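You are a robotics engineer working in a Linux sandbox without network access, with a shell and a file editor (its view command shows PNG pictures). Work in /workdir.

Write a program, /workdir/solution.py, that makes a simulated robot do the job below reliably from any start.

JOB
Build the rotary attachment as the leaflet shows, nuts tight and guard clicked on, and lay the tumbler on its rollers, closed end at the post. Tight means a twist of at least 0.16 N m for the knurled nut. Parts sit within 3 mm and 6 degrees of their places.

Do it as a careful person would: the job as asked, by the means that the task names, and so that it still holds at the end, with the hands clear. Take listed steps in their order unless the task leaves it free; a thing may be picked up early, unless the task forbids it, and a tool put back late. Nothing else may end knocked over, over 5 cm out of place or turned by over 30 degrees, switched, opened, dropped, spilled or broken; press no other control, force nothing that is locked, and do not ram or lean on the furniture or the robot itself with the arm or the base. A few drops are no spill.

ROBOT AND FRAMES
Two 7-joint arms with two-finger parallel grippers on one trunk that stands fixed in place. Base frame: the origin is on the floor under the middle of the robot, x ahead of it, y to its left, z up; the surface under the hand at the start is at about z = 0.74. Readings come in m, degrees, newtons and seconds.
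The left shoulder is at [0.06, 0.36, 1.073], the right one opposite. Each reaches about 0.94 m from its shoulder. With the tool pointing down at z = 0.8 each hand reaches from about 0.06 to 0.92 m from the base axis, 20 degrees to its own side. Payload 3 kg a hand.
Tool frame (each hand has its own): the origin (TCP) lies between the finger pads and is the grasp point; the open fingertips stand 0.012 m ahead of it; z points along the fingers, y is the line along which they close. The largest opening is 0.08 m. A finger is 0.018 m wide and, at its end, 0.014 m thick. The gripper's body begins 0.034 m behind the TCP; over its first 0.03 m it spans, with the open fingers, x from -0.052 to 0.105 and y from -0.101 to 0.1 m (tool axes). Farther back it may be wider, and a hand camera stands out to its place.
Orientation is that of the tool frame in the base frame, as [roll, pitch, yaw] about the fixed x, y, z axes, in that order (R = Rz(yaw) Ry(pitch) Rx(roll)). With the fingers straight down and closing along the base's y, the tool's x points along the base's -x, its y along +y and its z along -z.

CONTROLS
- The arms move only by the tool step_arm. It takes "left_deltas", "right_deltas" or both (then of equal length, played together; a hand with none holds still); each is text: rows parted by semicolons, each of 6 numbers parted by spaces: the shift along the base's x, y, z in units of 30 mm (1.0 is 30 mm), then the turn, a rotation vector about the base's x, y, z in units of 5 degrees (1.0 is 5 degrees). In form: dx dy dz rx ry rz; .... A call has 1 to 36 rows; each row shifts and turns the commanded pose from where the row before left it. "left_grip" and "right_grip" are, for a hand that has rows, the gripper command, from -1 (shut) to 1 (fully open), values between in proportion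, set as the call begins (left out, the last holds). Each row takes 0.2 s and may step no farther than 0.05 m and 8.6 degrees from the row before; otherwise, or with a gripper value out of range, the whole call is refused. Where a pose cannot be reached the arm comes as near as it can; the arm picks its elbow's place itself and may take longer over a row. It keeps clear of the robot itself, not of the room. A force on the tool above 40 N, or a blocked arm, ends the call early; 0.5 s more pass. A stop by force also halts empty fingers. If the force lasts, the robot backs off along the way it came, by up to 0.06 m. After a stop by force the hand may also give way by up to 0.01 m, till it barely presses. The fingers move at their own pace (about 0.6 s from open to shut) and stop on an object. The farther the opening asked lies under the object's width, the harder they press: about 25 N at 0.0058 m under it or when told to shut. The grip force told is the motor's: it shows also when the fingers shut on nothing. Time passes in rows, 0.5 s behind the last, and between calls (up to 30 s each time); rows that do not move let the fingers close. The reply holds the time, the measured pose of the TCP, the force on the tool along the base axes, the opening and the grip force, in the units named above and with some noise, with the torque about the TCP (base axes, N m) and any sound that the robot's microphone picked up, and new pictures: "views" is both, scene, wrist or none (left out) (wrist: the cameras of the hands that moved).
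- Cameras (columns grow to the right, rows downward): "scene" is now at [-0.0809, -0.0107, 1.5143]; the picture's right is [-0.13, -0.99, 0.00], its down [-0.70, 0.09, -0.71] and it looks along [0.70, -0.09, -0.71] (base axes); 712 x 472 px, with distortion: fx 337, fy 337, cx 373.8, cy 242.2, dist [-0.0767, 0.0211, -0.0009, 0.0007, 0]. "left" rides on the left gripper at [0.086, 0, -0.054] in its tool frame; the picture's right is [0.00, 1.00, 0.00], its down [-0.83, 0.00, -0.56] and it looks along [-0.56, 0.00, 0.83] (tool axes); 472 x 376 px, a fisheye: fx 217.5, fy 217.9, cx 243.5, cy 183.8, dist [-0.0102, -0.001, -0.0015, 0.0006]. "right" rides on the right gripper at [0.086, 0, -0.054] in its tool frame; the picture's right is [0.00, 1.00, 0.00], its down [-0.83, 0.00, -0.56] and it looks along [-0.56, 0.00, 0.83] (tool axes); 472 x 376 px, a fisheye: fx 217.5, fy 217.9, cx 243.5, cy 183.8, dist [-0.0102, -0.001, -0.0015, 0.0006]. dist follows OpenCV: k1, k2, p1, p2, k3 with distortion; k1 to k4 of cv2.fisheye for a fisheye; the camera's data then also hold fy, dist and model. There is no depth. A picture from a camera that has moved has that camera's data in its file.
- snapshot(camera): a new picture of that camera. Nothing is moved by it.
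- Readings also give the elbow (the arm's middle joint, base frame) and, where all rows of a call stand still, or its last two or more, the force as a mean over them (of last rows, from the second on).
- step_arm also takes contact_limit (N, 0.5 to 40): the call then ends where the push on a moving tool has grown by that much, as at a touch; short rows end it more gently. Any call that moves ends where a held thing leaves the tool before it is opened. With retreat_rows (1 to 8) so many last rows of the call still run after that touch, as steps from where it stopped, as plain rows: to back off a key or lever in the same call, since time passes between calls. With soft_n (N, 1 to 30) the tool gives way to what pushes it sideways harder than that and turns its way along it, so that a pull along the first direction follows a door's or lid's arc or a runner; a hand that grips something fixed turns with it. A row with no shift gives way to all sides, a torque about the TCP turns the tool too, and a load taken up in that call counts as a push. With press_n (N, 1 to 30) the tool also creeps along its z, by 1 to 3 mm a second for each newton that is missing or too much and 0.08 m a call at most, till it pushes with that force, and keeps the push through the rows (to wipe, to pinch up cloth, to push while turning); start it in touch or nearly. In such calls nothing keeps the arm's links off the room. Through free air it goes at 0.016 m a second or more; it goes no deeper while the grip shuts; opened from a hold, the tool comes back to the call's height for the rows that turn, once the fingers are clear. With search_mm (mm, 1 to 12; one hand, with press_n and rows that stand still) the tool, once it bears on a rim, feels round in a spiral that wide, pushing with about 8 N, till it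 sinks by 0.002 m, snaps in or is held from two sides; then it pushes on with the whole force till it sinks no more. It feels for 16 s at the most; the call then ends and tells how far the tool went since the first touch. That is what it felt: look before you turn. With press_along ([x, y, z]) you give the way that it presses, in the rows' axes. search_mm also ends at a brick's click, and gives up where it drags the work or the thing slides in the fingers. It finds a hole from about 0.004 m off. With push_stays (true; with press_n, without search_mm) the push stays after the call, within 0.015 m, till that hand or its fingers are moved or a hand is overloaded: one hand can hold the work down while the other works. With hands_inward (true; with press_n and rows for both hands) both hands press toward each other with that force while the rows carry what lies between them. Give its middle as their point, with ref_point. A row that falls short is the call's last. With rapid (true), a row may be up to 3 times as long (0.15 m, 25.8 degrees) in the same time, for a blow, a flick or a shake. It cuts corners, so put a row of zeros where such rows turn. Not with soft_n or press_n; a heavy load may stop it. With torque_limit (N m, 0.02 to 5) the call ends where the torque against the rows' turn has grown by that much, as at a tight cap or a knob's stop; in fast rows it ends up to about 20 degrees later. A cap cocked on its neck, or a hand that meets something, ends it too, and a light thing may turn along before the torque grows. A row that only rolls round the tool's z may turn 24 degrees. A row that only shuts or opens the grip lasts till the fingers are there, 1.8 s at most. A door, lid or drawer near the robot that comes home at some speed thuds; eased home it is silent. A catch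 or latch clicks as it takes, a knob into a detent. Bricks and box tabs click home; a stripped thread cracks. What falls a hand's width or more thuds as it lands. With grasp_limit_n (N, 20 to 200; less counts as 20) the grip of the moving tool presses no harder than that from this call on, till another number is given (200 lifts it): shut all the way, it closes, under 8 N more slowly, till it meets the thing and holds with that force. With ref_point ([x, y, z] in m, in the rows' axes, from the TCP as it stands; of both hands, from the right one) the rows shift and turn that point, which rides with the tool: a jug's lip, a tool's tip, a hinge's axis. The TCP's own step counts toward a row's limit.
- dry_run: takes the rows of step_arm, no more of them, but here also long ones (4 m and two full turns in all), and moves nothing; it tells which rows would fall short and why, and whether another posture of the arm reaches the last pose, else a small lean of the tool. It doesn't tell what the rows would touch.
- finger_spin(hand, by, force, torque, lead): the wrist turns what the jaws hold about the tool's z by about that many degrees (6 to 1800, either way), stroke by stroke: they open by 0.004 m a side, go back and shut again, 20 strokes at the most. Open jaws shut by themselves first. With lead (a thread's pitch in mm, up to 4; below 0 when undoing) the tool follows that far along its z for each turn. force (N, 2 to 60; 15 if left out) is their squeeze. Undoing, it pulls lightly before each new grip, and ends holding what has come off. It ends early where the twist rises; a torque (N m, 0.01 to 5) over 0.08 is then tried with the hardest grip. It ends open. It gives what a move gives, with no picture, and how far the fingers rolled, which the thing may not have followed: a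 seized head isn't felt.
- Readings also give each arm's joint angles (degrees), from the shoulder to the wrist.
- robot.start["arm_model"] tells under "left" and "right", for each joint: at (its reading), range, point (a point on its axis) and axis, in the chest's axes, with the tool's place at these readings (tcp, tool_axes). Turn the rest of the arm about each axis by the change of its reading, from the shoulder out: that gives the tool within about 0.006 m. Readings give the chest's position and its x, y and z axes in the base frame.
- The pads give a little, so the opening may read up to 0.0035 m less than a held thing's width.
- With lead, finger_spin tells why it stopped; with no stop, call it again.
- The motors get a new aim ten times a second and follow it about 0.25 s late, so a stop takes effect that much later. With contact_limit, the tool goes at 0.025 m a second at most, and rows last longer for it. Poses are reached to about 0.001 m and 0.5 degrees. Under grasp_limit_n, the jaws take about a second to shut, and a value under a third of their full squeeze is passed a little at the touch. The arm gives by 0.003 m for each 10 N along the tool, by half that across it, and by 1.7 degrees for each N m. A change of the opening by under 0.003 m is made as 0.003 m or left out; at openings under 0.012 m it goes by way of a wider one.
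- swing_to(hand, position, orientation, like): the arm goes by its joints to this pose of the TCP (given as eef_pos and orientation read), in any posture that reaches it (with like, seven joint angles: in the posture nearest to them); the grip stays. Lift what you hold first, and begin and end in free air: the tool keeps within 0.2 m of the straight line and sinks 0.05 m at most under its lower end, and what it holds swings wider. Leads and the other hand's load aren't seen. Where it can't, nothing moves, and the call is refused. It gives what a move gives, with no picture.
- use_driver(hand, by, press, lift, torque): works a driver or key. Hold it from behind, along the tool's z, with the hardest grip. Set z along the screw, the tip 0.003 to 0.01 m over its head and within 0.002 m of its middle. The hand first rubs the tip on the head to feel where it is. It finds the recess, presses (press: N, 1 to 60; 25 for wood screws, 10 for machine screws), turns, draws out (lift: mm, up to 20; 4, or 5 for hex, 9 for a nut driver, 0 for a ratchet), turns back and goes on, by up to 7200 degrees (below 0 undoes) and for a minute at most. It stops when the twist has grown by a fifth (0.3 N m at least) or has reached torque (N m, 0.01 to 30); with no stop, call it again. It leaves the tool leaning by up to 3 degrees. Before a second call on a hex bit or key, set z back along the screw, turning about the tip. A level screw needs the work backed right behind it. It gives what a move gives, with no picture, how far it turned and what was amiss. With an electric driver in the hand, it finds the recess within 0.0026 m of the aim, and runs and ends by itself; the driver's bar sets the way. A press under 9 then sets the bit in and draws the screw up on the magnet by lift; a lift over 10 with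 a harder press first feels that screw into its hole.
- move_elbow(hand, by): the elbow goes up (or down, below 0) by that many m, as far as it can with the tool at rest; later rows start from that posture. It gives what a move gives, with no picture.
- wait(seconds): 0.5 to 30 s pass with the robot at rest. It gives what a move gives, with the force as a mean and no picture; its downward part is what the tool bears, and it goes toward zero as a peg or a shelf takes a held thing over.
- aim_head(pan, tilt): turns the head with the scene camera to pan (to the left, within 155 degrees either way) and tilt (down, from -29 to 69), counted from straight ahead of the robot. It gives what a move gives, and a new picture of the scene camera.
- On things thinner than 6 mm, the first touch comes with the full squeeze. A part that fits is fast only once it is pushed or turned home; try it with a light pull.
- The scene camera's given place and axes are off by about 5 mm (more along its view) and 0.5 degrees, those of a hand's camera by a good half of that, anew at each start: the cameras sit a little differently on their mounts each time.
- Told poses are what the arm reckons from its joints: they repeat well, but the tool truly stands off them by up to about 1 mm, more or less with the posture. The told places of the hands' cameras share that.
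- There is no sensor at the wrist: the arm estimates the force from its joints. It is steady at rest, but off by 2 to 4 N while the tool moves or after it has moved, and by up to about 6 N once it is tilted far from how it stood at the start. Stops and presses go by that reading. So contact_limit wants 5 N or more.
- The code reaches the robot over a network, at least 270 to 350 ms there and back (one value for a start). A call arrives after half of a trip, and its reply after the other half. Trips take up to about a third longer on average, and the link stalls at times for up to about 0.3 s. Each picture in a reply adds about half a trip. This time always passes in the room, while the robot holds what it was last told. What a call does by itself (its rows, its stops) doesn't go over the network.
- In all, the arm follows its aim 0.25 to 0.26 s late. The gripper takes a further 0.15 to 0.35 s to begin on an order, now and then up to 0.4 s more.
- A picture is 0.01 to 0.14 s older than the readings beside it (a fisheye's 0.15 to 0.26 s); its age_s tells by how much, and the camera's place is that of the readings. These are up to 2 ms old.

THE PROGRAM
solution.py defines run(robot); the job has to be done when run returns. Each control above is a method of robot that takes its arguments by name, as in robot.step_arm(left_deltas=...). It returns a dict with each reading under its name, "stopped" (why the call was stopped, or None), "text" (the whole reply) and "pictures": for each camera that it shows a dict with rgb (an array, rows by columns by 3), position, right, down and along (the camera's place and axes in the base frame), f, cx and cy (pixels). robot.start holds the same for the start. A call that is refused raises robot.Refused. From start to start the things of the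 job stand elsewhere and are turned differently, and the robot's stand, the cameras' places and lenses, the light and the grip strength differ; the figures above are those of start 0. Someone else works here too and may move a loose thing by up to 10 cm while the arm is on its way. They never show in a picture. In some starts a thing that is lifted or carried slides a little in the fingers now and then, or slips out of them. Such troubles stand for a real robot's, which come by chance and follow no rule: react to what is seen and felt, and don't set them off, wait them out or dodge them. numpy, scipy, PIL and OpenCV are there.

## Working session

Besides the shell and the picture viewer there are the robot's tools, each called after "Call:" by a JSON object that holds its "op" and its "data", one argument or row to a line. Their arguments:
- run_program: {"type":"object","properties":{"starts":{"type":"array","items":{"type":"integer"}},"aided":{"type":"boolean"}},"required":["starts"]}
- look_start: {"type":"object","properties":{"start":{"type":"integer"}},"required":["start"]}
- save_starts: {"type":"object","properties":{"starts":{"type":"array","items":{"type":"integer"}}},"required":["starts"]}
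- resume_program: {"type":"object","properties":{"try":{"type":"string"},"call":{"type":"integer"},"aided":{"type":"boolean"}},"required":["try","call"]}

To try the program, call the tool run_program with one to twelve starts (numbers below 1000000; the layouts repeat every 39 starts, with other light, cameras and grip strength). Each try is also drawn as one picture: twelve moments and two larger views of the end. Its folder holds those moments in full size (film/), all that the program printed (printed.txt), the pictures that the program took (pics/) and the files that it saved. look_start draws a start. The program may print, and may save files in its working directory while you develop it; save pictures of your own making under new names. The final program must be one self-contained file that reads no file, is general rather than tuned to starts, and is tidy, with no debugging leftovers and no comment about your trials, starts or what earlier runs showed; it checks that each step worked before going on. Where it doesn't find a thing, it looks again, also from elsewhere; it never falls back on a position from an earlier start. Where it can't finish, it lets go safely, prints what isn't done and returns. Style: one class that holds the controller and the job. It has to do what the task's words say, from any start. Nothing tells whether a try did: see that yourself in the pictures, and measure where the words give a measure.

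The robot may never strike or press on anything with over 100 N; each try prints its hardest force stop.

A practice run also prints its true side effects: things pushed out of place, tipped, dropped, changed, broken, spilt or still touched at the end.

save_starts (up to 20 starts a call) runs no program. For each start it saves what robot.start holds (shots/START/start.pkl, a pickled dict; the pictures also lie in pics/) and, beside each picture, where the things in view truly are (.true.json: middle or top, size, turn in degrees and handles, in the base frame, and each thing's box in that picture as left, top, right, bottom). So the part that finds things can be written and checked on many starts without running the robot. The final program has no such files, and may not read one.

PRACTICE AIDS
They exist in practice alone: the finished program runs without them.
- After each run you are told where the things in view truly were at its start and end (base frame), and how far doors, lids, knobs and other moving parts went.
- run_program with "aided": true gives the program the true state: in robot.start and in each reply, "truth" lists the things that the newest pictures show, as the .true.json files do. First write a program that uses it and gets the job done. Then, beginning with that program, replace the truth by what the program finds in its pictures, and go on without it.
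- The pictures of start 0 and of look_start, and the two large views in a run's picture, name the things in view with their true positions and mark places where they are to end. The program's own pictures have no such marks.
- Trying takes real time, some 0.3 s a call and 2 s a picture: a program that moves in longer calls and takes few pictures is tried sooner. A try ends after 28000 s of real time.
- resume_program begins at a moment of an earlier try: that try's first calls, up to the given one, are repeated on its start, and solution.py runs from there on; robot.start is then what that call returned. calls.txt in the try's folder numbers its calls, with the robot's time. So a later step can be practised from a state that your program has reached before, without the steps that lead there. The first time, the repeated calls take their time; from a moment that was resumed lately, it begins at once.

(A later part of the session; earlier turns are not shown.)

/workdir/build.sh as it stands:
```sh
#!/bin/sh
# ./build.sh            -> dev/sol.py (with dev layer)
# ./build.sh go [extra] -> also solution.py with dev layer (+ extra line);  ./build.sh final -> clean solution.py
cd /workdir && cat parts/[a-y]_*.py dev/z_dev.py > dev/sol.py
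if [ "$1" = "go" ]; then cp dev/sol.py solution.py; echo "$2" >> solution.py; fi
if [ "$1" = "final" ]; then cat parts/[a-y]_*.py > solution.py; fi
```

```bash
cd /workdir; cat dev/off.py dev/u4.py dev/u7.py dev/truth.py dev/lg.py dev/tr.sh; cat dev/v18.py; ls dev; ls runs | tr '\n' ' '
```

```text
import sys,json,glob,os,time,re; sys.path.insert(0,'/workdir/dev')
from sol import *
from m2 import tile
from truth import truth
np.set_printoptions(precision=2,suppress=True,linewidth=200)
MOUNT=frame((0.086,0,-0.054),np.array([[0,1,0],[-0.8267,0,-0.5626],[-0.5626,0,0.8267]]).T)
def cams(): return {h:Record(error=np.eye(4),mount=MOUNT) for h in HANDS}
def picture(path):
    c=json.load(open(path.replace('.png','.json'))); c['rgb']=cv2.imread(path)[:,:,::-1]; return c
def load(path,C,opening=0.08):
    c=picture(path); v=view_of(c,C.setdefault(path.split('_')[-1][:-4],Record(error=np.eye(4),mount=MOUNT)),camera_of(c,np.eye(4)).mount@inverse(MOUNT),opening); v.rgb=c['rgb']; v.name=os.path.basename(path); return v
def draw(v,things,scale=2,crop=None,hand=False,others=None):
    im=cv2.resize((255*(v.rgb[:,:,::-1]/255)**0.8).astype(np.uint8),None,fx=scale,fy=scale,interpolation=cv2.INTER_CUBIC)
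    pts=[]
    for t in things:
        e=outline(v,t,things if others is None else others)
        if e is None: continue
        pts.append(e.pixels)
        for p in (e.pixels+0.5)*scale-0.5: cv2.circle(im,(int(round(p[0])),int(round(p[1]))),1 if scale>3 else 0,(0,255,0),-1)
    if hand:
        m=cv2.resize(open_field(v),None,fx=scale,fy=scale); im[cv2.Canny((m*255).astype(np.uint8),50,100)>0]=(0,0,255)
    if crop is not None and pts:
        P=np.vstack(pts[:1]); lo=np.maximum((P.min(0)-crop)*scale,0).astype(int); hi=((P.max(0)+crop)*scale).astype(int); im=im[lo[1]:hi[1],lo[0]:hi[0]]
    im=im[::-1,::-1].copy(); cv2.putText(im,v.name,(3,12),0,0.4,(0,255,255),1); return im
NAMES={'rotary base':BASE,'bearing block':BLOCK,'stepper motor':MOTOR,'drive roller':ROLLER,'keeper bar':BAR,'knurled nut':NUT,'gear guard':GUARD,'stop post':POST,'steel tumbler':TUMBLER}
def true_things(i):
    out=[]
    for t in truth(i%39):
        k=NAMES.get(t['name'])
        if k is None: continue
        R=rot(Z,t['yaw'])
        if k is ROLLER: R=LYING
        elif t['tilt']: R=R@rot(X,t['tilt'])
        out.append(Record(kind=k,pose=frame(np.array(t['centre'])-R@k.middle+[0,0,0.0005*(k in(BLOCK,NUT))+0.002*(k is BASE)],R),tilt=t['tilt']))
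    return out
def say(t):
    R=t.pose[:3,:3]; return '%-13s %s yaw %6.1f tilt %5.1f q %.2f n %d'%(t.kind.name,np.round(middle(t)*1000,1),math.degrees(math.atan2(R[1,0],R[0,0])),angle(R[:,2],Z),getattr(t,'quality',-1),getattr(t,'support',-1))
class Fake: start={'clock':0,'left_eef_pos':[.6,.25,1.],'right_eef_pos':[.6,-.25,1.],'left_orientation':[180,0,180],'right_orientation':[180,0,180]}
# planner on true layouts
from off import *
def scene(i):
    b=RotaryBuilder(Fake); T=true_things(i)
    for t in T: t.seat=None
    b.base=[t for t in T if t.kind is BASE][0]; b.base.pose[2,3]=TABLE
    post=[t for t in T if t.kind is POST][0].pose[:3,3]
    T.append(Record(kind=TRAY,pose=frame((post[0],post[1]+.105,TABLE)),seat=None))
    T.append(Record(kind=LEAFLET,pose=frame((post[0]+.25,post[1]+.055,TABLE)),seat=None))
    for r in [t for t in T if t.kind is ROLLER]: T.append(Record(kind=CRADLE,pose=frame((*r.pose[:2,3],TABLE)),seat=None))
    b.things=T; b.strangers=np.full(MAP_SIZE,TABLE,np.float32); b.table_top=np.zeros(MAP_SIZE,bool)
    b.table_top[int((post[0]-.09-MAP_CORNER[0])/MM):int((post[0]+.4-MAP_CORNER[0])/MM),int((post[1]-.29-MAP_CORNER[1])/MM):int((post[1]+.42-MAP_CORNER[1])/MM)]=True; b.desk=b.table_top
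    return b
def lean(t): return angle(t[:3,2],-Z)
def simulate(i,verbose=False):
    b=scene(i); out=[]; t0=time.time(); legs=[]
    def do(leg):
        a,c=leg.tools[:2]; k=leg.thing.kind
        out.append('%s%s%s%d/%d(%.0f)'%(k.name.split()[-1][:2],'' if leg.final else '>',leg.hand[0].upper(),lean(a),lean(c),leg.cost)); legs.append((leg.hand,a,c,k.name))
        b.working=leg.hand; leg.thing.pose=leg.target
        if verbose and not leg.final: print(say(leg.thing))
    for kind in ORDER:
        for s in sorted(kind.seats,key=lambda s:(s[0,3]>0,-(b.base.pose@s)[0,3])):
            for n in range(4):
                try: leg=b.plan(kind,b.base.pose@shifted(s,kind.entry*(kind is NUT)))
                except RuntimeError as e: out.append('!!'+kind.name); break
                do(leg)
                if leg.final:
                    nut=leg.thing; nut.seat=s; nut.pose=b.base.pose@s
                    for m in range(3*(kind is NUT)):
                        try: st=b.clear_plan(lambda g: b.stroke(nut,g(nut)),NUT)
                        except RuntimeError: out.append('!!arc'); break
                        if st.thing is nut:
                            out.append('[%s%d %d]'%(st.hand[0].upper(),lean(st.tools[0]),10*len(st.tools)-10)); legs.append((st.hand,st.tools[0],st.tools[-1],'arc')); break
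                        do(st)
                    break
            else: out.append('!!loop')
    print(i,'%.0fs'%(time.time()-t0),' '.join(out),flush=True); return legs
if __name__=='__main__':
    import pickle
    for i in map(int,sys.argv[1:]): pickle.dump(simulate(i),open('legs%d.pkl'%i,'wb'))
# planner on real maps
import u4,sol,io,sys
from off import *
def scene(i):
    b=RotaryBuilder(Fake); b.things,b.strangers,b.desk,b.table_top=sol._U(open('map_%d.pkl'%i,'rb')).load()
    b.base=b.things[0]
    for t in true_things(i):
        if t.kind is BLOCK and all(np.linalg.norm(middle(t)-middle(o))>.01 for o in b.loose(BLOCK)): t.seat=None; b.things.append(t); print('added',say(t))
    return b
u4.scene=scene
if __name__=='__main__':
    for i in map(int,sys.argv[1:]): u4.simulate(i,True)
import json,glob
def truth(i):
    T={}
    for c in ['scene','left','right']:
        for t in json.load(open(f'/workdir/shots/{i}/pics/000_{c}.true.json'))['things']:
            T[(t['name'],tuple(t['centre']))]=t
    return list(T.values())
from off import *

def folder(r): return r if r.startswith('/') else '/workdir/runs/'+r
_L={}
def log(r):
    if r not in _L: _L[r]=read_log(folder(r))
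    return _L[r]
def entry(r,n): return [e for e in log(r) if e['n']==n][0]
def state(r,n,reply=None):
    """builder with the state held when call n was asked for, and the reply of call n (or another)"""
    b=RotaryBuilder(Fake); restore(b,log(r),n); b.reply=reply_of(entry(r,n if reply is None else reply))
    for c in b.cameras.values(): vars(c).setdefault('mount',MOUNT)
    return b
def truths(rep):
    T=rep.get('truth') or []; return T['things'] if isinstance(T,dict) else T
def show(r,a,z):
    for e in log(r):
        if a<=e['n']<=z:
            k=e['kw']; p=e['reply']; h='left' if 'left_deltas' in k or k.get('camera')=='left' else 'right'
            rows=k.get(h+'_deltas','').split(';'); o={x:(round(y,2) if isinstance(y,float) else y) for x,y in k.items() if 'deltas' not in x}
            d=np.sum([[float(v) for v in w.split()] for w in rows if w]or[[0]*6],0)*np.array([30,30,30,5,5,5])
            print(e['n'],'%.1f'%p['clock'],h[0],'>'.join(e['stack'].split('>')[-3:]),len(rows),np.round(d,1),o,'->',np.round(np.array(p[h+'_eef_pos'])*1000,1),'F',p[h+'_contact_force'],'w%.1f'%(p[h+'_width']*1000),(p.get('stopped') or '')[:70],p.get('sound') or '')
def pics(r,ns,scale=2,crop=None,cols=3,kinds=None):
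    ims=[]
    for n in ns:
        b=state(r,n+1 if n+1<=log(r)[-1]['n'] else n,n)
        for h in b.reply['pictures']:
            if h not in HANDS: continue
            v=b.view(h); v.rgb=b.reply['pictures'][h]['rgb']; v.name='%d %s'%(n,h)
            ts=sorted(b.things,key=lambda t:(t is not b.held, np.linalg.norm(middle(t)-v.tool[:3,3])))
            ims.append(draw(v,ts,scale,crop))
    tile(ims,cols=cols)
if __name__=='__main__':
    if sys.argv[2]=='p': pics(sys.argv[1],[int(v) for v in sys.argv[3].split(',')],*map(eval,sys.argv[4:]))
    else: show(sys.argv[1],int(sys.argv[2]),int(sys.argv[3]))
#!/bin/sh
# compact trace: tr.sh RUN [from] [to]
awk -v a=${2:-0} -v z=${3:-9999} '$1+0>=a && $1+0<=z || $1+0==0' /workdir/runs/$1/trace.txt | grep -v '^ *File\|^   *[~^a-z]\|^$\| map \|: done' | sed 's/bearing //; s/keeper //; s/knurled //; s/gear //; s/stop post/post/; s/ tilt / t /; s/  */ /g; s/\[ /[/g' | cut -c1-150
from ev import *
import pickle,sol,io
S=[sol._U(io.BytesIO(s)).load() for s in pickle.load(open('tumb.pkl','rb'))]
def test(name,shape):
    K=kind_of('tumbler','black' if any(s.stuff=='black' for s in shape) else 'hollow',shape); Q=[];E=[]
    for r,n,c,v,T in S:
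        v.likeness={}
        t=Record(kind=K,pose=frame(c-[.002,-.002,.056])); fit([t],[v],T,[RESTING],NEAR_SPANS); Q.append(t.quality); E.append((middle(t)-c)*1000)
    print(name,'q',np.percentile(Q,[0,5,25,50,90]),'err',np.mean(E,0),np.std(E,0),flush=True)
if __name__=='__main__':
  COLOURS['hollow']=((0.05,-0.05,-1.3),(0.3,0.4,0.8))
  for D,d,st in [(57,53.8,'black'),(57,52,'black'),(57,51,'black'),(56,52,'black'),(57,52,'hollow'),(56,51.5,'hollow')]:
    test((D,d,st),[rod('mirror',D,0,0,(0,112)),rod(st,d,0,0,(112,112.1))])
a.png
cam.py
dims.py
e1.py
ed.py
ev.py
evs.py
legs0.pkl
legs1.pkl
legs10.pkl
legs11.pkl
legs12.pkl
legs13.pkl
legs14.pkl
legs15.pkl
legs16.pkl
legs17.pkl
legs18.pkl
legs19.pkl
legs2.pkl
legs20.pkl
legs21.pkl
legs22.pkl
legs23.pkl
legs24.pkl
legs25.pkl
legs26.pkl
legs27.pkl
legs28.pkl
legs29.pkl
legs3.pkl
legs30.pkl
legs31.pkl
legs32.pkl
legs33.pkl
legs34.pkl
legs35.pkl
legs36.pkl
legs37.pkl
legs38.pkl
legs4.pkl
legs5.pkl
legs6.pkl
legs7.pkl
legs8.pkl
legs9.pkl
lg.py
lib0.py
lib1.py
m.png
m1.png
m2.png
m2.py
m3.png
m_bar.png
m_block.png
m_guard.png
m_motor.png
m_nut.png
m_post.png
m_roller.png
m_tumbler.png
map_0.pkl
map_1.pkl
map_15.pkl
map_16.pkl
map_2.pkl
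map_37.pkl
map_4.pkl
map_5.pkl
map_7.pkl
map_8.pkl
meas.py
mont.py
o1.txt
o2.txt
off.py
par1.pkl
par2.pkl
prof
sol.py
t1.py
t2.py
t3.py
t4.py
t5.py
t6.py
t7.py
tr.sh
truth.py
tumb.pkl
u1.py
u2.py
u3.py
u4.py
u5.py
u6.py
u7.py
v1.py
v10.py
v11.py
v12.py
v13.py
v14.py
v15.py
v16.py
v17.py
v18.py
v19.py
v2.py
v3.py
v4.py
v5.py
v6.py
v7.py
v8.py
v9.py
x1.py
x2.py
z_dev.py
003_start3 004_start0 005_start0 006_start0 007_start0 008_start0 009_start1 009_start2 009_start3 009_start37 009_start6 009_start7 010_start0 011_start0 012_start0 013_start0 013_start2 014_start2 015_start2 016_start0 016_start2 016_start4 016_start5 017_start2 018_start1 018_start15 018_start16 018_start37 018_start7 018_start8 019_start42 019_start45 019_start46 019_start47 019_start53 019_start54 019_start61 019_start66 019_start67 019_start73 019_start76 019_start77 
```

```bash
cd /workdir; for r in runs/018_* runs/019_* runs/016_*; do grep -H -A4 "slipped" $r/trace.txt | cut -c1-170 | sed 's/runs\///; s/\/trace.txt//'; done | head -70
```

```text
018_start7: 322  878.7 * the gear guard slipped out of the fingers
018_start7- 326  898.9 * no hand has room for the gear guard
018_start7- 328  903.0 * no hand has room for the gear guard
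018_start7- 330  907.1 * no hand has room for the gear guard
018_start7- 332  911.2 * no hand has room for the gear guard
019_start42: 112  361.0 * the roller slipped out of the fingers
019_start42- 116  378.6 take gear guard right hop cost 3.0 leans [15, 15] tight 0
019_start42- 117  387.9 * the gear guard is not where it was; looking for it
019_start42- 121  413.5   confirm(moved 5.3) gear guard q0.26 [ 665 -165  767] err [ 7.7 21.2  0. ] yaw -99.8/-123.0 tilt 0.0/0
019_start42- 121  413.5 take roller right final cost 6.7 leans [7, 9] tight 0
019_start47:  24   94.2 * the bearing block slipped out of the fingers
019_start47-  28  113.7 take bearing block left final cost 3.5 leans [15, 15] tight 0
019_start47-  30  126.1   confirm(moved 1.1) bearing block q0.72 [708 500 758] err [1.1 0.9 0.6] yaw -79.7/101.0 tilt 0.0/0
019_start47-  34  136.1   held(slid [-0.8  0.1 -0.2] 0.0) bearing block q0.77 [749 217 839] err [ 0.3 -0.3  0.9] yaw -89.7/90.0 tilt 0.2/0
019_start47-  34  136.1   base(True moved [1.6 0.2] 0.05) base q0.79 [776 163 779] err [1.2 0.1 2.8] yaw -89.8/-90.0 tilt 0.1/0
019_start54: 127  406.7 * the keeper bar slipped out of the fingers
019_start54- 131  427.7 take gear guard right hop cost 1.0 leans [0, 0] tight 1
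019_start54- 133  442.5   confirm(moved 1.4) gear guard q0.83 [ 646 -158  767] err [ 0.4 -0.6  0. ] yaw -126.2/54.0 tilt 0.0/0
019_start54- 140  457.5   confirm(moved 0.5) gear guard q0.85 [ 734 -280  771] err [ 0.2 -0.6 -1. ] yaw -179.9/0.0 tilt 0.0/0
019_start54- 140  457.5 take keeper bar right hop cost 11.1 leans [14, 8, 0] tight 1
--
019_start54: 146  472.7 * the keeper bar slipped out of the fingers
019_start54- 152  509.1   confirm(moved 0.2) keeper bar q0.80 [ 639 -138  745] err [ 0.1 -0.8  0.2] yaw -125.5/-126.0 tilt 0.0/0
019_start54- 152  509.1 take keeper bar right final cost 6.4 leans [22, 22] tight 0
019_start54- 153  514.8   confirm(moved 0.6) keeper bar q0.89 [ 640 -138  745] err [ 0.7 -0.7  0.2] yaw 54.5/-126.0 tilt 0.0/0
019_start54- 158  531.4   held(slid [ 0.6 -0.1 -2.7] 0.0) keeper bar q0.72 [ 776 -104  829] err [-1.4 -0.2  2.5] yaw -96.3/84.0 tilt 0.2/0
019_start76: 120  428.1 * the bearing block slipped out of the fingers
019_start76- 124  447.3 take bearing block left rough cost 18.5 leans [0, 9, 30] tight 1
019_start76- 126  464.6   confirm(moved 3.6) bearing block q0.66 [759  26 748] err [-1.3 -0.7 -3. ] yaw -1.9/-161.0 tilt 90.0/81
019_start76- 126  464.6 take bearing block left rough cost 19.3 leans [0, 0, 30] tight 1
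019_start76- 127  476.5   confirm(moved 3.4) bearing block q0.77 [758  27 751] err [-1.6 -0.4  0.4] yaw 19.9/-161.0 tilt 82.2/81
016_start4:  71  231.3 * the motor slipped out of the fingers
016_start4-  74  247.1 take motor left hop cost 6.9 leans [11, 23, 0] tight 0
016_start4-  75  254.6 * the motor is not where it was; looking for it
016_start4-  77  264.6   confirm(moved 11.2) motor q0.44 [845 283 778] err [2.2 8.8 6.5] yaw 149.5/151.0 tilt 0.0/13
016_start4-  77  264.6 take motor left final cost 4.3 leans [6, 7] tight 0
```

```bash
cd /workdir; for r in 42 47 54 76; do echo == $r; dev/tr.sh 019_start$r | grep -v "base(True" | cut -c1-135 | awk 'NR>0' | tail -32; done
```

```text
== 42
 122 418.9 confirm(moved 7.8) roller q0.79 [809 -193 751] err [22.7 0.1 -3.3] yaw 2.5/94.0 t 89.0/91
 126 430.2 held(slid [2.2 -0.2 -0.3] 0.0) roller q0.49 [824 -10 836] err [-0.5 20.4 -2.7] yaw -176.6/-179.0 t 90.1/90
 127 438.4 held(slid [-0.1 0.1 0. ] 0.0) roller q0.48 [824 -7 810] err [-0.6 21. -2.4] yaw -178.8/-178.0 t 89.9/90
 129 448.7 * the roller is held up 13 mm above its place
 132 456.9 * the roller is held up 13 mm above its place
 137 468.7 sits(True off 2.1) roller q0.66 [825 -7 782] err [-0.4 17.9 -1.9] yaw -165.9/-178.0 t 91.1/90
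 137 468.7 take roller right final cost 2.1 leans [16, 16] tight 0
 138 473.9 confirm(moved 1.5) roller q0.69 [731 -310 763] err [-1.4 0.5 -0.1] yaw 63.7/-90.0 t 90.0/90
 142 485.1 held(slid [1.1 -0.1 0.3] 0.0) roller q0.65 [777 -8 836] err [-0.4 2.3 0.1] yaw 2.9/-178.0 t 90.1/90
 143 487.4 held(slid [0. -0. 0.] 0.0) roller q0.65 [776 -8 809] err [0.2 2.8 0.4] yaw 5.9/-178.0 t 90.4/90
 147 494.7 sits(True off 1.5) roller q0.67 [776 -8 783] err [0. 2.8 -0.9] yaw -15.0/-178.0 t 88.5/90
 147 494.7 take bar left final cost 2.5 leans [7, 8] tight 0
 149 505.2 confirm(moved 0.2) bar q0.88 [646 159 758] err [-0.8 -0.2 0.2] yaw 89.8/-90.0 t 0.0/0
 153 513.8 held(slid [-0.1 -0.1 -0.1] 0.0) bar q0.80 [798 71 827] err [-1.4 -0.7 0.5] yaw 92.4/-88.0 t 0.2/0
 157 521.3 sits(True off 0.8) bar q0.82 [796 70 795] err [-2.3 -1. 0.8] yaw 91.8/-88.0 t 0.5/0
 157 521.3 take bar left hop cost 16.5 leans [7, 0, 8] tight 0
 158 524.5 confirm(moved 2.2) bar q0.78 [648 70 748] err [0.7 -0.5 -2.1] yaw 86.8/-93.0 t 3.6/0
 165 540.5 confirm(moved 2.2) bar q0.89 [711 178 745] err [-0.2 0. 0.2] yaw -1.4/179.0 t 0.0/0
 165 540.5 take bar left final cost 8.2 leans [37, 38] tight 0
 166 549.1 confirm(moved 1.1) bar q0.89 [711 177 745] err [-0.1 -1.1 0.2] yaw 178.6/179.0 t 0.0/0
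 171 568.4 held(slid [0.4 0.1 0.3] 0.0) bar q0.74 [803 -102 826] err [0.1 -0.4 0.2] yaw -88.0/-88.0 t 0.2/1
 175 575.9 sits(True off 2.3) bar q0.87 [803 -102 796] err [0.2 -0.2 2.3] yaw -88.5/-88.0 t 1.3/0
 175 575.9 take nut left final cost 1.5 leans [8, 7] tight 0
 176 584.4 confirm(moved 1.1) nut q0.82 [687 -37 753] err [-1.1 -0.6 0.7] yaw -15.0/13.0 t 0.0/0
 180 597.7 held(slid [-0.6 0. -0.1] 0.0) nut q0.75 [797 71 828] err [-0.3 -1.2 0.1] yaw -163.0/-135.0 t 0.1/0
 184 613.7 sits(True off 1.3) nut q0.68 [797 70 812] err [-0.5 -1.3 0.2] yaw -162.9/-135.0 t 1.1/0
 190 631.1 STOP stopped in row 3 (left hand): the held thing left the tool; the commanded pose is now the measured one
 190 632.7 * the left hand was stopped on its way: stopped in row 3 (left hand): the held thing left the tool; the commanded pose is no
 193 640.9 * Not done: nut not fast, knurled nut not in place, guard not in place, post not in place, tumbler not in place
 193 640.9 Traceback (most recent call last):
 ENTRY = lambda b: b.work()
TypeError: 'map' object is not subscriptable
== 47
 101 330.8 confirm(moved 0.6) block q0.62 [734 128 762] err [0.4 0.5 -0.2] yaw -51.6/-91.0 t 90.0/90
 101 330.8 take block left rough cost 15.1 leans [0, 0, 15] tight 1
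 102 335.5 confirm(moved 0.3) block q0.62 [734 127 762] err [0.1 0.4 -0.2] yaw -101.9/-91.0 t 90.0/90
 109 350.8 confirm(moved 1.4) block q0.74 [699 379 748] err [0.3 0.4 -0. ] yaw -31.0/-30.0 t 90.0/90
 109 350.8 take block left rough cost 15.1 leans [0, 0, 15] tight 1
 110 355.3 confirm(moved 0.1) block q0.75 [699 379 748] err [0.4 0.5 -0. ] yaw -14.2/-30.0 t 90.0/90
 117 369.8 confirm(moved 0.9) block q0.62 [734 127 762] err [0.2 0.1 -0.2] yaw 85.1/-91.0 t 90.0/90
 117 369.8 take block left rough cost 15.1 leans [0, 0, 15] tight 1
 118 374.8 confirm(moved 0.2) block q0.61 [734 127 762] err [0.2 0.3 -0.2] yaw -108.4/-91.0 t 90.0/90
 125 389.1 confirm(moved 0.7) block q0.74 [697 380 748] err [-0.6 1.2 -0. ] yaw -30.0/-30.0 t 90.0/90
 125 389.1 take block left rough cost 15.0 leans [0, 0, 15] tight 1
 126 393.6 confirm(moved 0.7) block q0.74 [698 380 748] err [-0.1 0.8 -0. ] yaw -28.7/-30.0 t 90.0/90
 133 408.4 confirm(moved 0.8) block q0.63 [734 127 762] err [0.4 -0.7 -0.2] yaw -64.4/-91.0 t 90.0/90
 133 408.4 take block left rough cost 15.1 leans [0, 0, 15] tight 1
 134 413.8 confirm(moved 0.6) block q0.62 [734 128 762] err [0.3 -0.1 -0.2] yaw -63.7/-91.0 t 90.0/90
 141 428.2 confirm(moved 0.7) block q0.73 [697 380 748] err [-0.7 0. -0. ] yaw -22.0/-30.0 t 90.0/90
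 141 428.2 take block left rough cost 15.0 leans [0, 0, 15] tight 1
 142 433.1 confirm(moved 0.3) block q0.75 [698 380 748] err [-0.3 0.1 -0. ] yaw -16.7/-30.0 t 90.0/90
 149 447.8 confirm(moved 0.3) block q0.60 [734 128 762] err [0.2 0.2 -0.2] yaw -103.7/-92.0 t 90.0/90
 149 447.8 take block left rough cost 15.2 leans [0, 0, 15] tight 1
 150 452.9 confirm(moved 0.4) block q0.61 [734 128 762] err [0.1 -0.1 -0.2] yaw -59.1/-92.0 t 90.0/90
 157 467.2 confirm(moved 0.2) block q0.72 [698 380 748] err [-0.2 -0. -0. ] yaw -22.4/-30.0 t 90.0/90
 157 467.2 take block left rough cost 15.0 leans [0, 0, 15] tight 1
 158 471.7 confirm(moved 0.5) block q0.74 [698 380 748] err [0.3 -0. -0. ] yaw -20.8/-30.0 t 90.0/90
 165 486.2 confirm(moved 0.6) block q0.61 [735 128 762] err [0.5 0.2 -0.2] yaw -84.6/-91.0 t 90.0/90
 165 486.2 take block left rough cost 15.2 leans [0, 0, 15] tight 1
 166 491.1 confirm(moved 0.2) block q0.61 [735 128 762] err [0.7 0.3 -0.2] yaw -76.9/-91.0 t 90.0/90
 173 506.0 confirm(moved 0.4) block q0.71 [698 380 748] err [-0.4 -0.1 -0. ] yaw -22.2/-31.0 t 90.0/90
 173 506.0 take block left rough cost 15.2 leans [0, 0, 15] tight 1
 174 510.4 confirm(moved 0.5) block q0.74 [698 380 748] err [0. 0.1 -0. ] yaw -28.3/-31.0 t 90.0/90
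 181 524.9 confirm(moved 0.1) block q0.62 [734 128 762] err [0. 0.1 -0.2] yaw -71.5/-92.0 t 90.0/90
 182 529.8 * Not done: block not in place, bearing block not in place, motor not in place, roller not in place, roller not in place, ba
== 54
 113 373.1 take bar left final cost 2.0 leans [7, 7] tight 0
 114 376.8 confirm(moved 0.4) bar q0.93 [645 150 758] err [-0.4 -0.1 0.3] yaw 89.9/-90.0 t 0.0/0
 118 385.5 held(slid [-0.1 -0. -0.1] 0.0) bar q0.85 [795 68 829] err [-0.3 -0.2 0.1] yaw 83.8/-96.0 t 0.3/0
 122 392.8 sits(True off 1.7) bar q0.86 [792 68 795] err [-1.6 0.1 1.4] yaw 83.8/-96.0 t 0.8/0
 122 392.8 take bar left final cost 5.2 leans [28, 30] tight 1
 123 396.0 confirm(moved 1.6) bar q0.91 [646 76 750] err [-0.5 0.4 -0.3] yaw 91.5/-89.0 t 1.9/0
 127 401.6 STOP stopped in row 22 (left hand): the held thing left the tool; the commanded pose is now the measured one
 127 406.7 * the bar slipped out of the fingers
 131 427.7 take guard right hop cost 1.0 leans [0, 0] tight 1
 133 442.5 confirm(moved 1.4) guard q0.83 [646 -158 767] err [0.4 -0.6 0. ] yaw -126.2/54.0 t 0.0/0
 140 457.5 confirm(moved 0.5) guard q0.85 [734 -280 771] err [0.2 -0.6 -1. ] yaw -179.9/0.0 t 0.0/0
 140 457.5 take bar right hop cost 11.1 leans [14, 8, 0] tight 1
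 141 460.6 confirm(moved 0.4) bar q0.89 [689 -82 751] err [0.1 -0.2 0.6] yaw 171.7/172.0 t 10.4/10
 141 460.6 take bar right hop cost 12.8 leans [22, 15, 0] tight 1
 142 462.9 confirm(moved 1.0) bar q0.89 [689 -83 750] err [0.4 -1.1 0.4] yaw 171.3/172.0 t 10.1/10
 146 468.5 STOP stopped in row 17 (right hand): the held thing left the tool; the commanded pose is now the measured one
 146 472.7 * the bar slipped out of the fingers
 152 509.1 confirm(moved 0.2) bar q0.80 [639 -138 745] err [0.1 -0.8 0.2] yaw -125.5/-126.0 t 0.0/0
 152 509.1 take bar right final cost 6.4 leans [22, 22] tight 0
 153 514.8 confirm(moved 0.6) bar q0.89 [640 -138 745] err [0.7 -0.7 0.2] yaw 54.5/-126.0 t 0.0/0
 158 531.4 held(slid [0.6 -0.1 -2.7] 0.0) bar q0.72 [776 -104 829] err [-1.4 -0.2 2.5] yaw -96.3/84.0 t 0.2/0
 160 535.7 * the bar is held up 10 mm above its place
 165 546.8 sits(True off 1.6) bar q0.85 [776 -103 798] err [-0.6 0.8 3.6] yaw -96.0/84.0 t 2.0/0
 165 546.8 take nut left final cost 2.9 leans [7, 8] tight 0
 167 560.8 confirm(moved 0.1) nut q0.84 [681 -9 753] err [-0.5 -0.1 0.6] yaw 0.0/164.0 t 0.0/0
 172 575.8 held(slid [-1.2 -0. -0.2] 0.0) nut q0.79 [793 68 830] err [-1.1 -0.6 0.5] yaw -170.7/-7.0 t 0.2/0
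 174 579.2 * the nut is held up 6 mm above its place
 179 590.1 sits(True off 0.7) nut q0.70 [795 69 812] err [0.4 0.6 0.1] yaw -171.0/-7.0 t 0.2/0
 185 612.6 * Not done: nut not fast, knurled nut not in place, guard not in place, post not in place, tumbler not in place
 185 612.6 Traceback (most recent call last):
 ENTRY = lambda b: b.work()
TypeError: 'map' object is not subscriptable
== 76
 114 408.2 confirm(moved 0.2) block q0.53 [674 248 758] err [-0.1 -0.4 0.6] yaw -56.9/-60.0 t 0.0/0
 114 408.2 take block right final cost 6.3 leans [30, 30] tight 0
 116 419.0 confirm(moved 0.6) block q0.83 [674 248 758] err [0.5 -0.3 0.6] yaw 120.0/-60.0 t 0.0/0
 120 424.7 STOP stopped in row 13 (right hand): the held thing left the tool; the commanded pose is now the measured one
 120 428.1 * the block slipped out of the fingers
 124 447.3 take block left rough cost 18.5 leans [0, 9, 30] tight 1
 126 464.6 confirm(moved 3.6) block q0.66 [759 26 748] err [-1.3 -0.7 -3. ] yaw -1.9/-161.0 t 90.0/81
 126 464.6 take block left rough cost 19.3 leans [0, 0, 30] tight 1
 127 476.5 confirm(moved 3.4) block q0.77 [758 27 751] err [-1.6 -0.4 0.4] yaw 19.9/-161.0 t 82.2/81
 127 476.5 take block left rough cost 19.1 leans [0, 8, 30] tight 1
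 128 488.5 confirm(moved 1.8) block q0.66 [760 27 752] err [0.1 -0.1 0.7] yaw 7.7/-161.0 t 79.3/81
 128 488.5 take block left rough cost 19.2 leans [0, 11, 30] tight 1
 129 500.5 confirm(moved 1.7) block q0.76 [759 27 751] err [-1.3 -0.4 -0.2] yaw 24.1/-161.0 t 81.6/81
 136 515.6 confirm(moved 0.6) block q0.75 [662 259 748] err [-0.8 -0.6 -0. ] yaw -17.2/150.0 t 90.0/90
 136 515.6 take block left rough cost 16.2 leans [0, 0, 30] tight 1
 137 521.9 confirm(moved 0.1) block q0.76 [662 259 748] err [-0.7 -0.6 -0. ] yaw -31.8/150.0 t 90.0/90
 144 535.3 confirm(moved 0.7) block q0.77 [675 356 748] err [-0.4 -0.8 -0. ] yaw -62.6/120.0 t 90.0/90
 144 535.3 take block left rough cost 16.2 leans [0, 0, 30] tight 1
 145 544.7 confirm(moved 0.8) block q0.76 [674 356 748] err [-1.1 -1.1 -0. ] yaw 55.0/120.0 t 90.0/90
 152 559.1 confirm(moved 2.3) block q0.65 [650 319 750] err [-0.2 -3. 2.1] yaw 88.9/-180.0 t 97.0/90
 152 559.1 take block left rough cost 15.6 leans [0, 7, 30] tight 1
 153 571.4 confirm(moved 3.3) block q0.60 [650 322 748] err [0.2 -0.5 -0. ] yaw -89.0/-180.0 t 90.0/90
 160 584.8 confirm(moved 0.6) block q0.58 [674 357 748] err [-0.9 0.6 -0. ] yaw -51.4/-150.0 t 90.0/90
 160 584.8 take block left rough cost 15.1 leans [0, 0, 30] tight 1
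 161 590.3 confirm(moved 2.1) block q0.62 [673 357 750] err [-1.6 1.4 1.8] yaw -57.4/-150.0 t 84.1/90
 168 604.8 confirm(moved 1.2) block q0.66 [650 320 747] err [-1.1 -1. -1.2] yaw 179.6/-90.0 t 116.7/90
 168 604.8 take block left rough cost 15.8 leans [0, 27, 30] tight 1
 169 610.3 confirm(moved 1.5) block q0.62 [651 320 748] err [-0.2 -1.3 -0. ] yaw 7.3/-90.0 t 90.0/90
 169 610.3 take block left rough cost 15.7 leans [0, 0, 30] tight 1
 170 615.7 confirm(moved 2.6) block q0.62 [649 320 750] err [-1.6 -1.2 2.2] yaw 3.1/-90.0 t 82.9/90
 177 630.0 confirm(moved 0.5) block q0.59 [674 356 748] err [-0.3 0.4 -0. ] yaw -58.3/-150.0 t 90.0/90
 178 633.5 * Not done: block not in place, bearing block not in place, motor not in place, roller not in place, roller not in place, ba
```

```bash
cd /workdir/dev; ../build.sh; python3 lg.py 019_start42 108 126 | cut -c1-200; python3 lg.py 019_start42 p 114,115,116,122,126,137 1 None 3
```

```text
108 347.2 r take>take>travel 4 [-56.9  23.9   8.8   8.1   4.   -0. ] {'right_grip': -0.1, 'views': 'wrist'} -> [ 790.3 -192.2  822.1] F [1.3, -0.7, 1.5] w36.4  
109 348.8 r take>take>home_in 2 [  1.4   1.  -20.    0.    0.    0.2] {} -> [ 791.6 -190.6  801.8] F [0.9, -0.1, 0.8] w36.4  
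110 351.4 r take>take>move 8 [  1.6   2.5 -34.8   0.   -0.   -0.1] {'contact_limit': 9} -> [ 793.4 -188.4  767. ] F [2.3, 0.0, 0.7] w36.4  
111 352.9 r take>take>grip 1 [0. 0. 0. 0. 0. 0.] {'right_grip': -1.0} -> [ 793.4 -188.4  767.3] F [2.0, 0.0, 1.2] w24.7  
112 361.0 r mount>insert>travel 36 [  23.2   83.1  152.9   27.9   12.8 -173.5] {} -> [ 815.  -108.6  919.9] F [1.5, 0.1, 0.2] w0.0 stopped in row 35 (right hand): the held thing left the tool; the com
113 363.1 r hunt>look_at>travel 6 [-131.9   22.5   -1.8   -6.5    5.2   17.5] {'right_grip': 1.0, 'views': 'wrist'} -> [682.8 -86.6 918.2] F [1.0, -0.5, 0.0] w80.0  
114 367.3 r hunt>look_at>travel 15 [ 46.5 -66.2  -0.   -0.1  -0.   69.9] {'right_grip': 1.0, 'views': 'wrist'} -> [ 729.6 -152.8  918.1] F [1.6, 0.4, 0.4] w80.0  
115 373.8 r look_around>look_at>travel 23 [  62.8  -31.2  -69.9    0.    -0.1 -115. ] {'right_grip': 1.0, 'views': 'wrist'} -> [ 792.7 -183.8  848.4] F [0.8, -0.7, 1.8] w80.0  
116 378.6 r look_around>look_at>travel 18 [ -0.1 -20.8  -0.    0.   -0.   90. ] {'right_grip': 1.0, 'views': 'wrist'} -> [ 792.7 -204.1  848.2] F [1.1, 1.9, 1.0] w80.0  
117 387.9 r take>take>travel 26 [-83.4  35.6  -0.3  18.2  13.3 127.8] {'right_grip': -0.28, 'views': 'wrist'} -> [ 709.5 -168.5  848.3] F [0.3, -1.5, 2.6] w29.2  
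118 395.9 r hunt>look_at>travel 34 [ -71.8    4.9   82.3  -46.4    2.3 -168.1] {'right_grip': 1.0, 'views': 'wrist'} -> [ 636.8 -163.6  930.5] F [2.1, -0.5, -1.3] w80.0  
119 400.1 r hunt>look_at>travel 15 [ 14.7 -20.8  -0.   -1.7  -1.2  70. ] {'right_grip': 1.0, 'views': 'wrist'} -> [ 651.8 -184.3  930.5] F [0.3, -0.4, 1.6] w80.0  
120 408.1 r look_around>look_at>travel 26 [  12.9  -10.3  -67.6    8.9    2.1 -114.7] {'right_grip': 1.0, 'views': 'wrist'} -> [ 665.2 -194.9  862. ] F [3.1, -1.0, 1.2] w80.0  
121 413.5 r look_around>look_at>travel 21 [-0.1 14.8  0.2 -4.5  0.  89.9] {'right_grip': 1.0, 'views': 'wrist'} -> [ 664.8 -180.   862.2] F [1.1, -0.7, 3.5] w80.0  
122 418.9 r take>take>travel 10 [ 67.5 -16.1 -42.5   9.7 -21.4 -41.3] {'right_grip': -0.1, 'views': 'wrist'} -> [ 732.1 -196.4  819.5] F [2.0, -0.8, 1.3] w36.1  
123 420.4 r take>take>home_in 2 [  7.7   0.2 -21.2  -0.1   0.5  -0.1] {} -> [ 739.4 -196.   798.9] F [1.0, -0.4, 0.6] w36.1  
124 423.1 r take>take>move 8 [  0.1   0.  -35.   -0.    0.   -0. ] {'contact_limit': 9} -> [ 739.6 -196.2  763.5] F [1.9, -1.0, 1.4] w36.1  
125 424.6 r take>take>grip 1 [0. 0. 0. 0. 0. 0.] {'right_grip': -1.0} -> [ 739.5 -195.8  763.4] F [3.2, 1.2, 0.9] w25.2  
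126 430.2 r mount>insert>travel 23 [ 84.9 119.3  84.4  -1.5  -4.4  89.4] {'views': 'wrist'} -> [824.6 -76.9 847.6] F [1.3, -1.1, -1.5] w25.2  
```

View /workdir/dev/m.png

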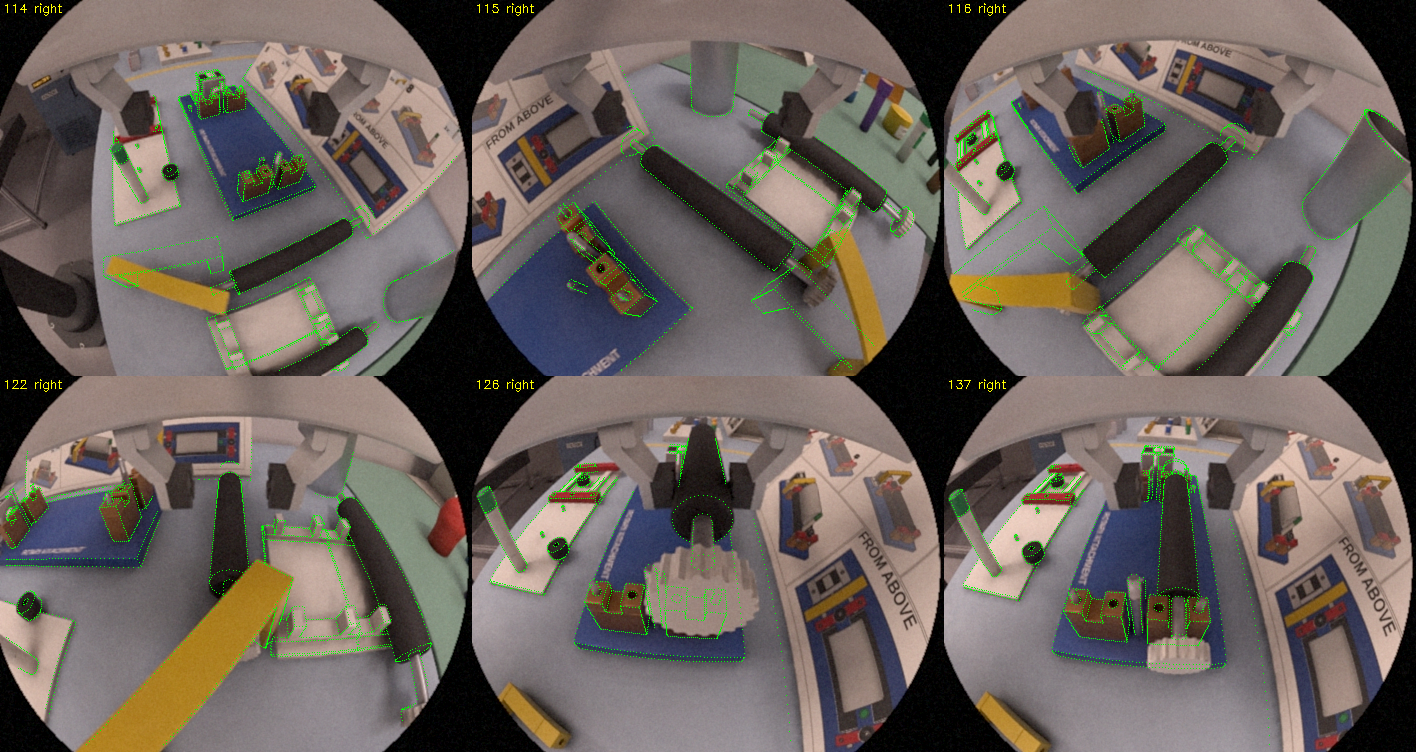

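```bash
cd /workdir/dev; ../dev/tr.sh 019_start76 80 113 | cut -c1-135; python3 lg.py 019_start76 p 93,126,127,145,153,169 3 30 3
```

```text
 80 292.6 confirm(moved 2.8) block q0.67 [723 378 758] err [-0.7 -1.5 0.6] yaw 58.0/58.0 t 0.0/0
 87 309.8 confirm(moved 1.0) block q0.74 [675 248 758] err [-0.1 -0.4 0.6] yaw -60.1/-60.0 t 0.0/0
 87 309.8 take block right final cost 6.6 leans [30, 30] tight 0
 89 321.0 confirm(moved 0.4) block q0.85 [675 247 758] err [-0.5 -0.6 0.6] yaw 119.1/-60.0 t 0.0/0
 93 330.8 held(slid [4.6 0.1 -0. ] 21.0) block q0.82 [859 -57 836] err [-5. -0.2 -2. ] yaw 86.3/-93.0 t 21.0/0
 93 330.8 base(True moved [-2.1 0.9] 0.43) base q0.71 [844 64 779] err [-3.2 -0.2 2.5] yaw -94.0/-94.0 t 0.0/0
 93 330.8 * the hand has no room to bring the block home as it is held
 97 343.3 confirm(moved 8.2) block q0.86 [710 -84 757] err [-1.3 -2.2 -0. ] yaw 0.0/180.0 t 90.0/90
 99 353.9 confirm(moved 1.8) block q0.76 [710 -82 757] err [-0.6 -0.5 0. ] yaw -0.7/180.0 t 90.0/90
 102 365.6 confirm(moved 2.2) block q0.61 [782 375 758] err [-1.3 -2. 0.6] yaw -103.5/75.0 t 0.0/0
 102 365.6 take block left hop cost 12.5 leans [8, 8, 30] tight 0
 103 369.6 confirm(moved 1.3) block q0.71 [783 374 758] err [-0.3 -2.7 0.6] yaw 74.9/75.0 t 0.0/0
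 110 387.9 confirm(moved 0.4) block q0.76 [674 248 758] err [0.1 -0.4 0.6] yaw -59.2/-60.0 t 0.0/0
 112 398.1 confirm(moved 1.4) block q0.62 [709 -82 757] err [-2. -0.5 -0. ] yaw -0.4/180.0 t 90.0/90
```

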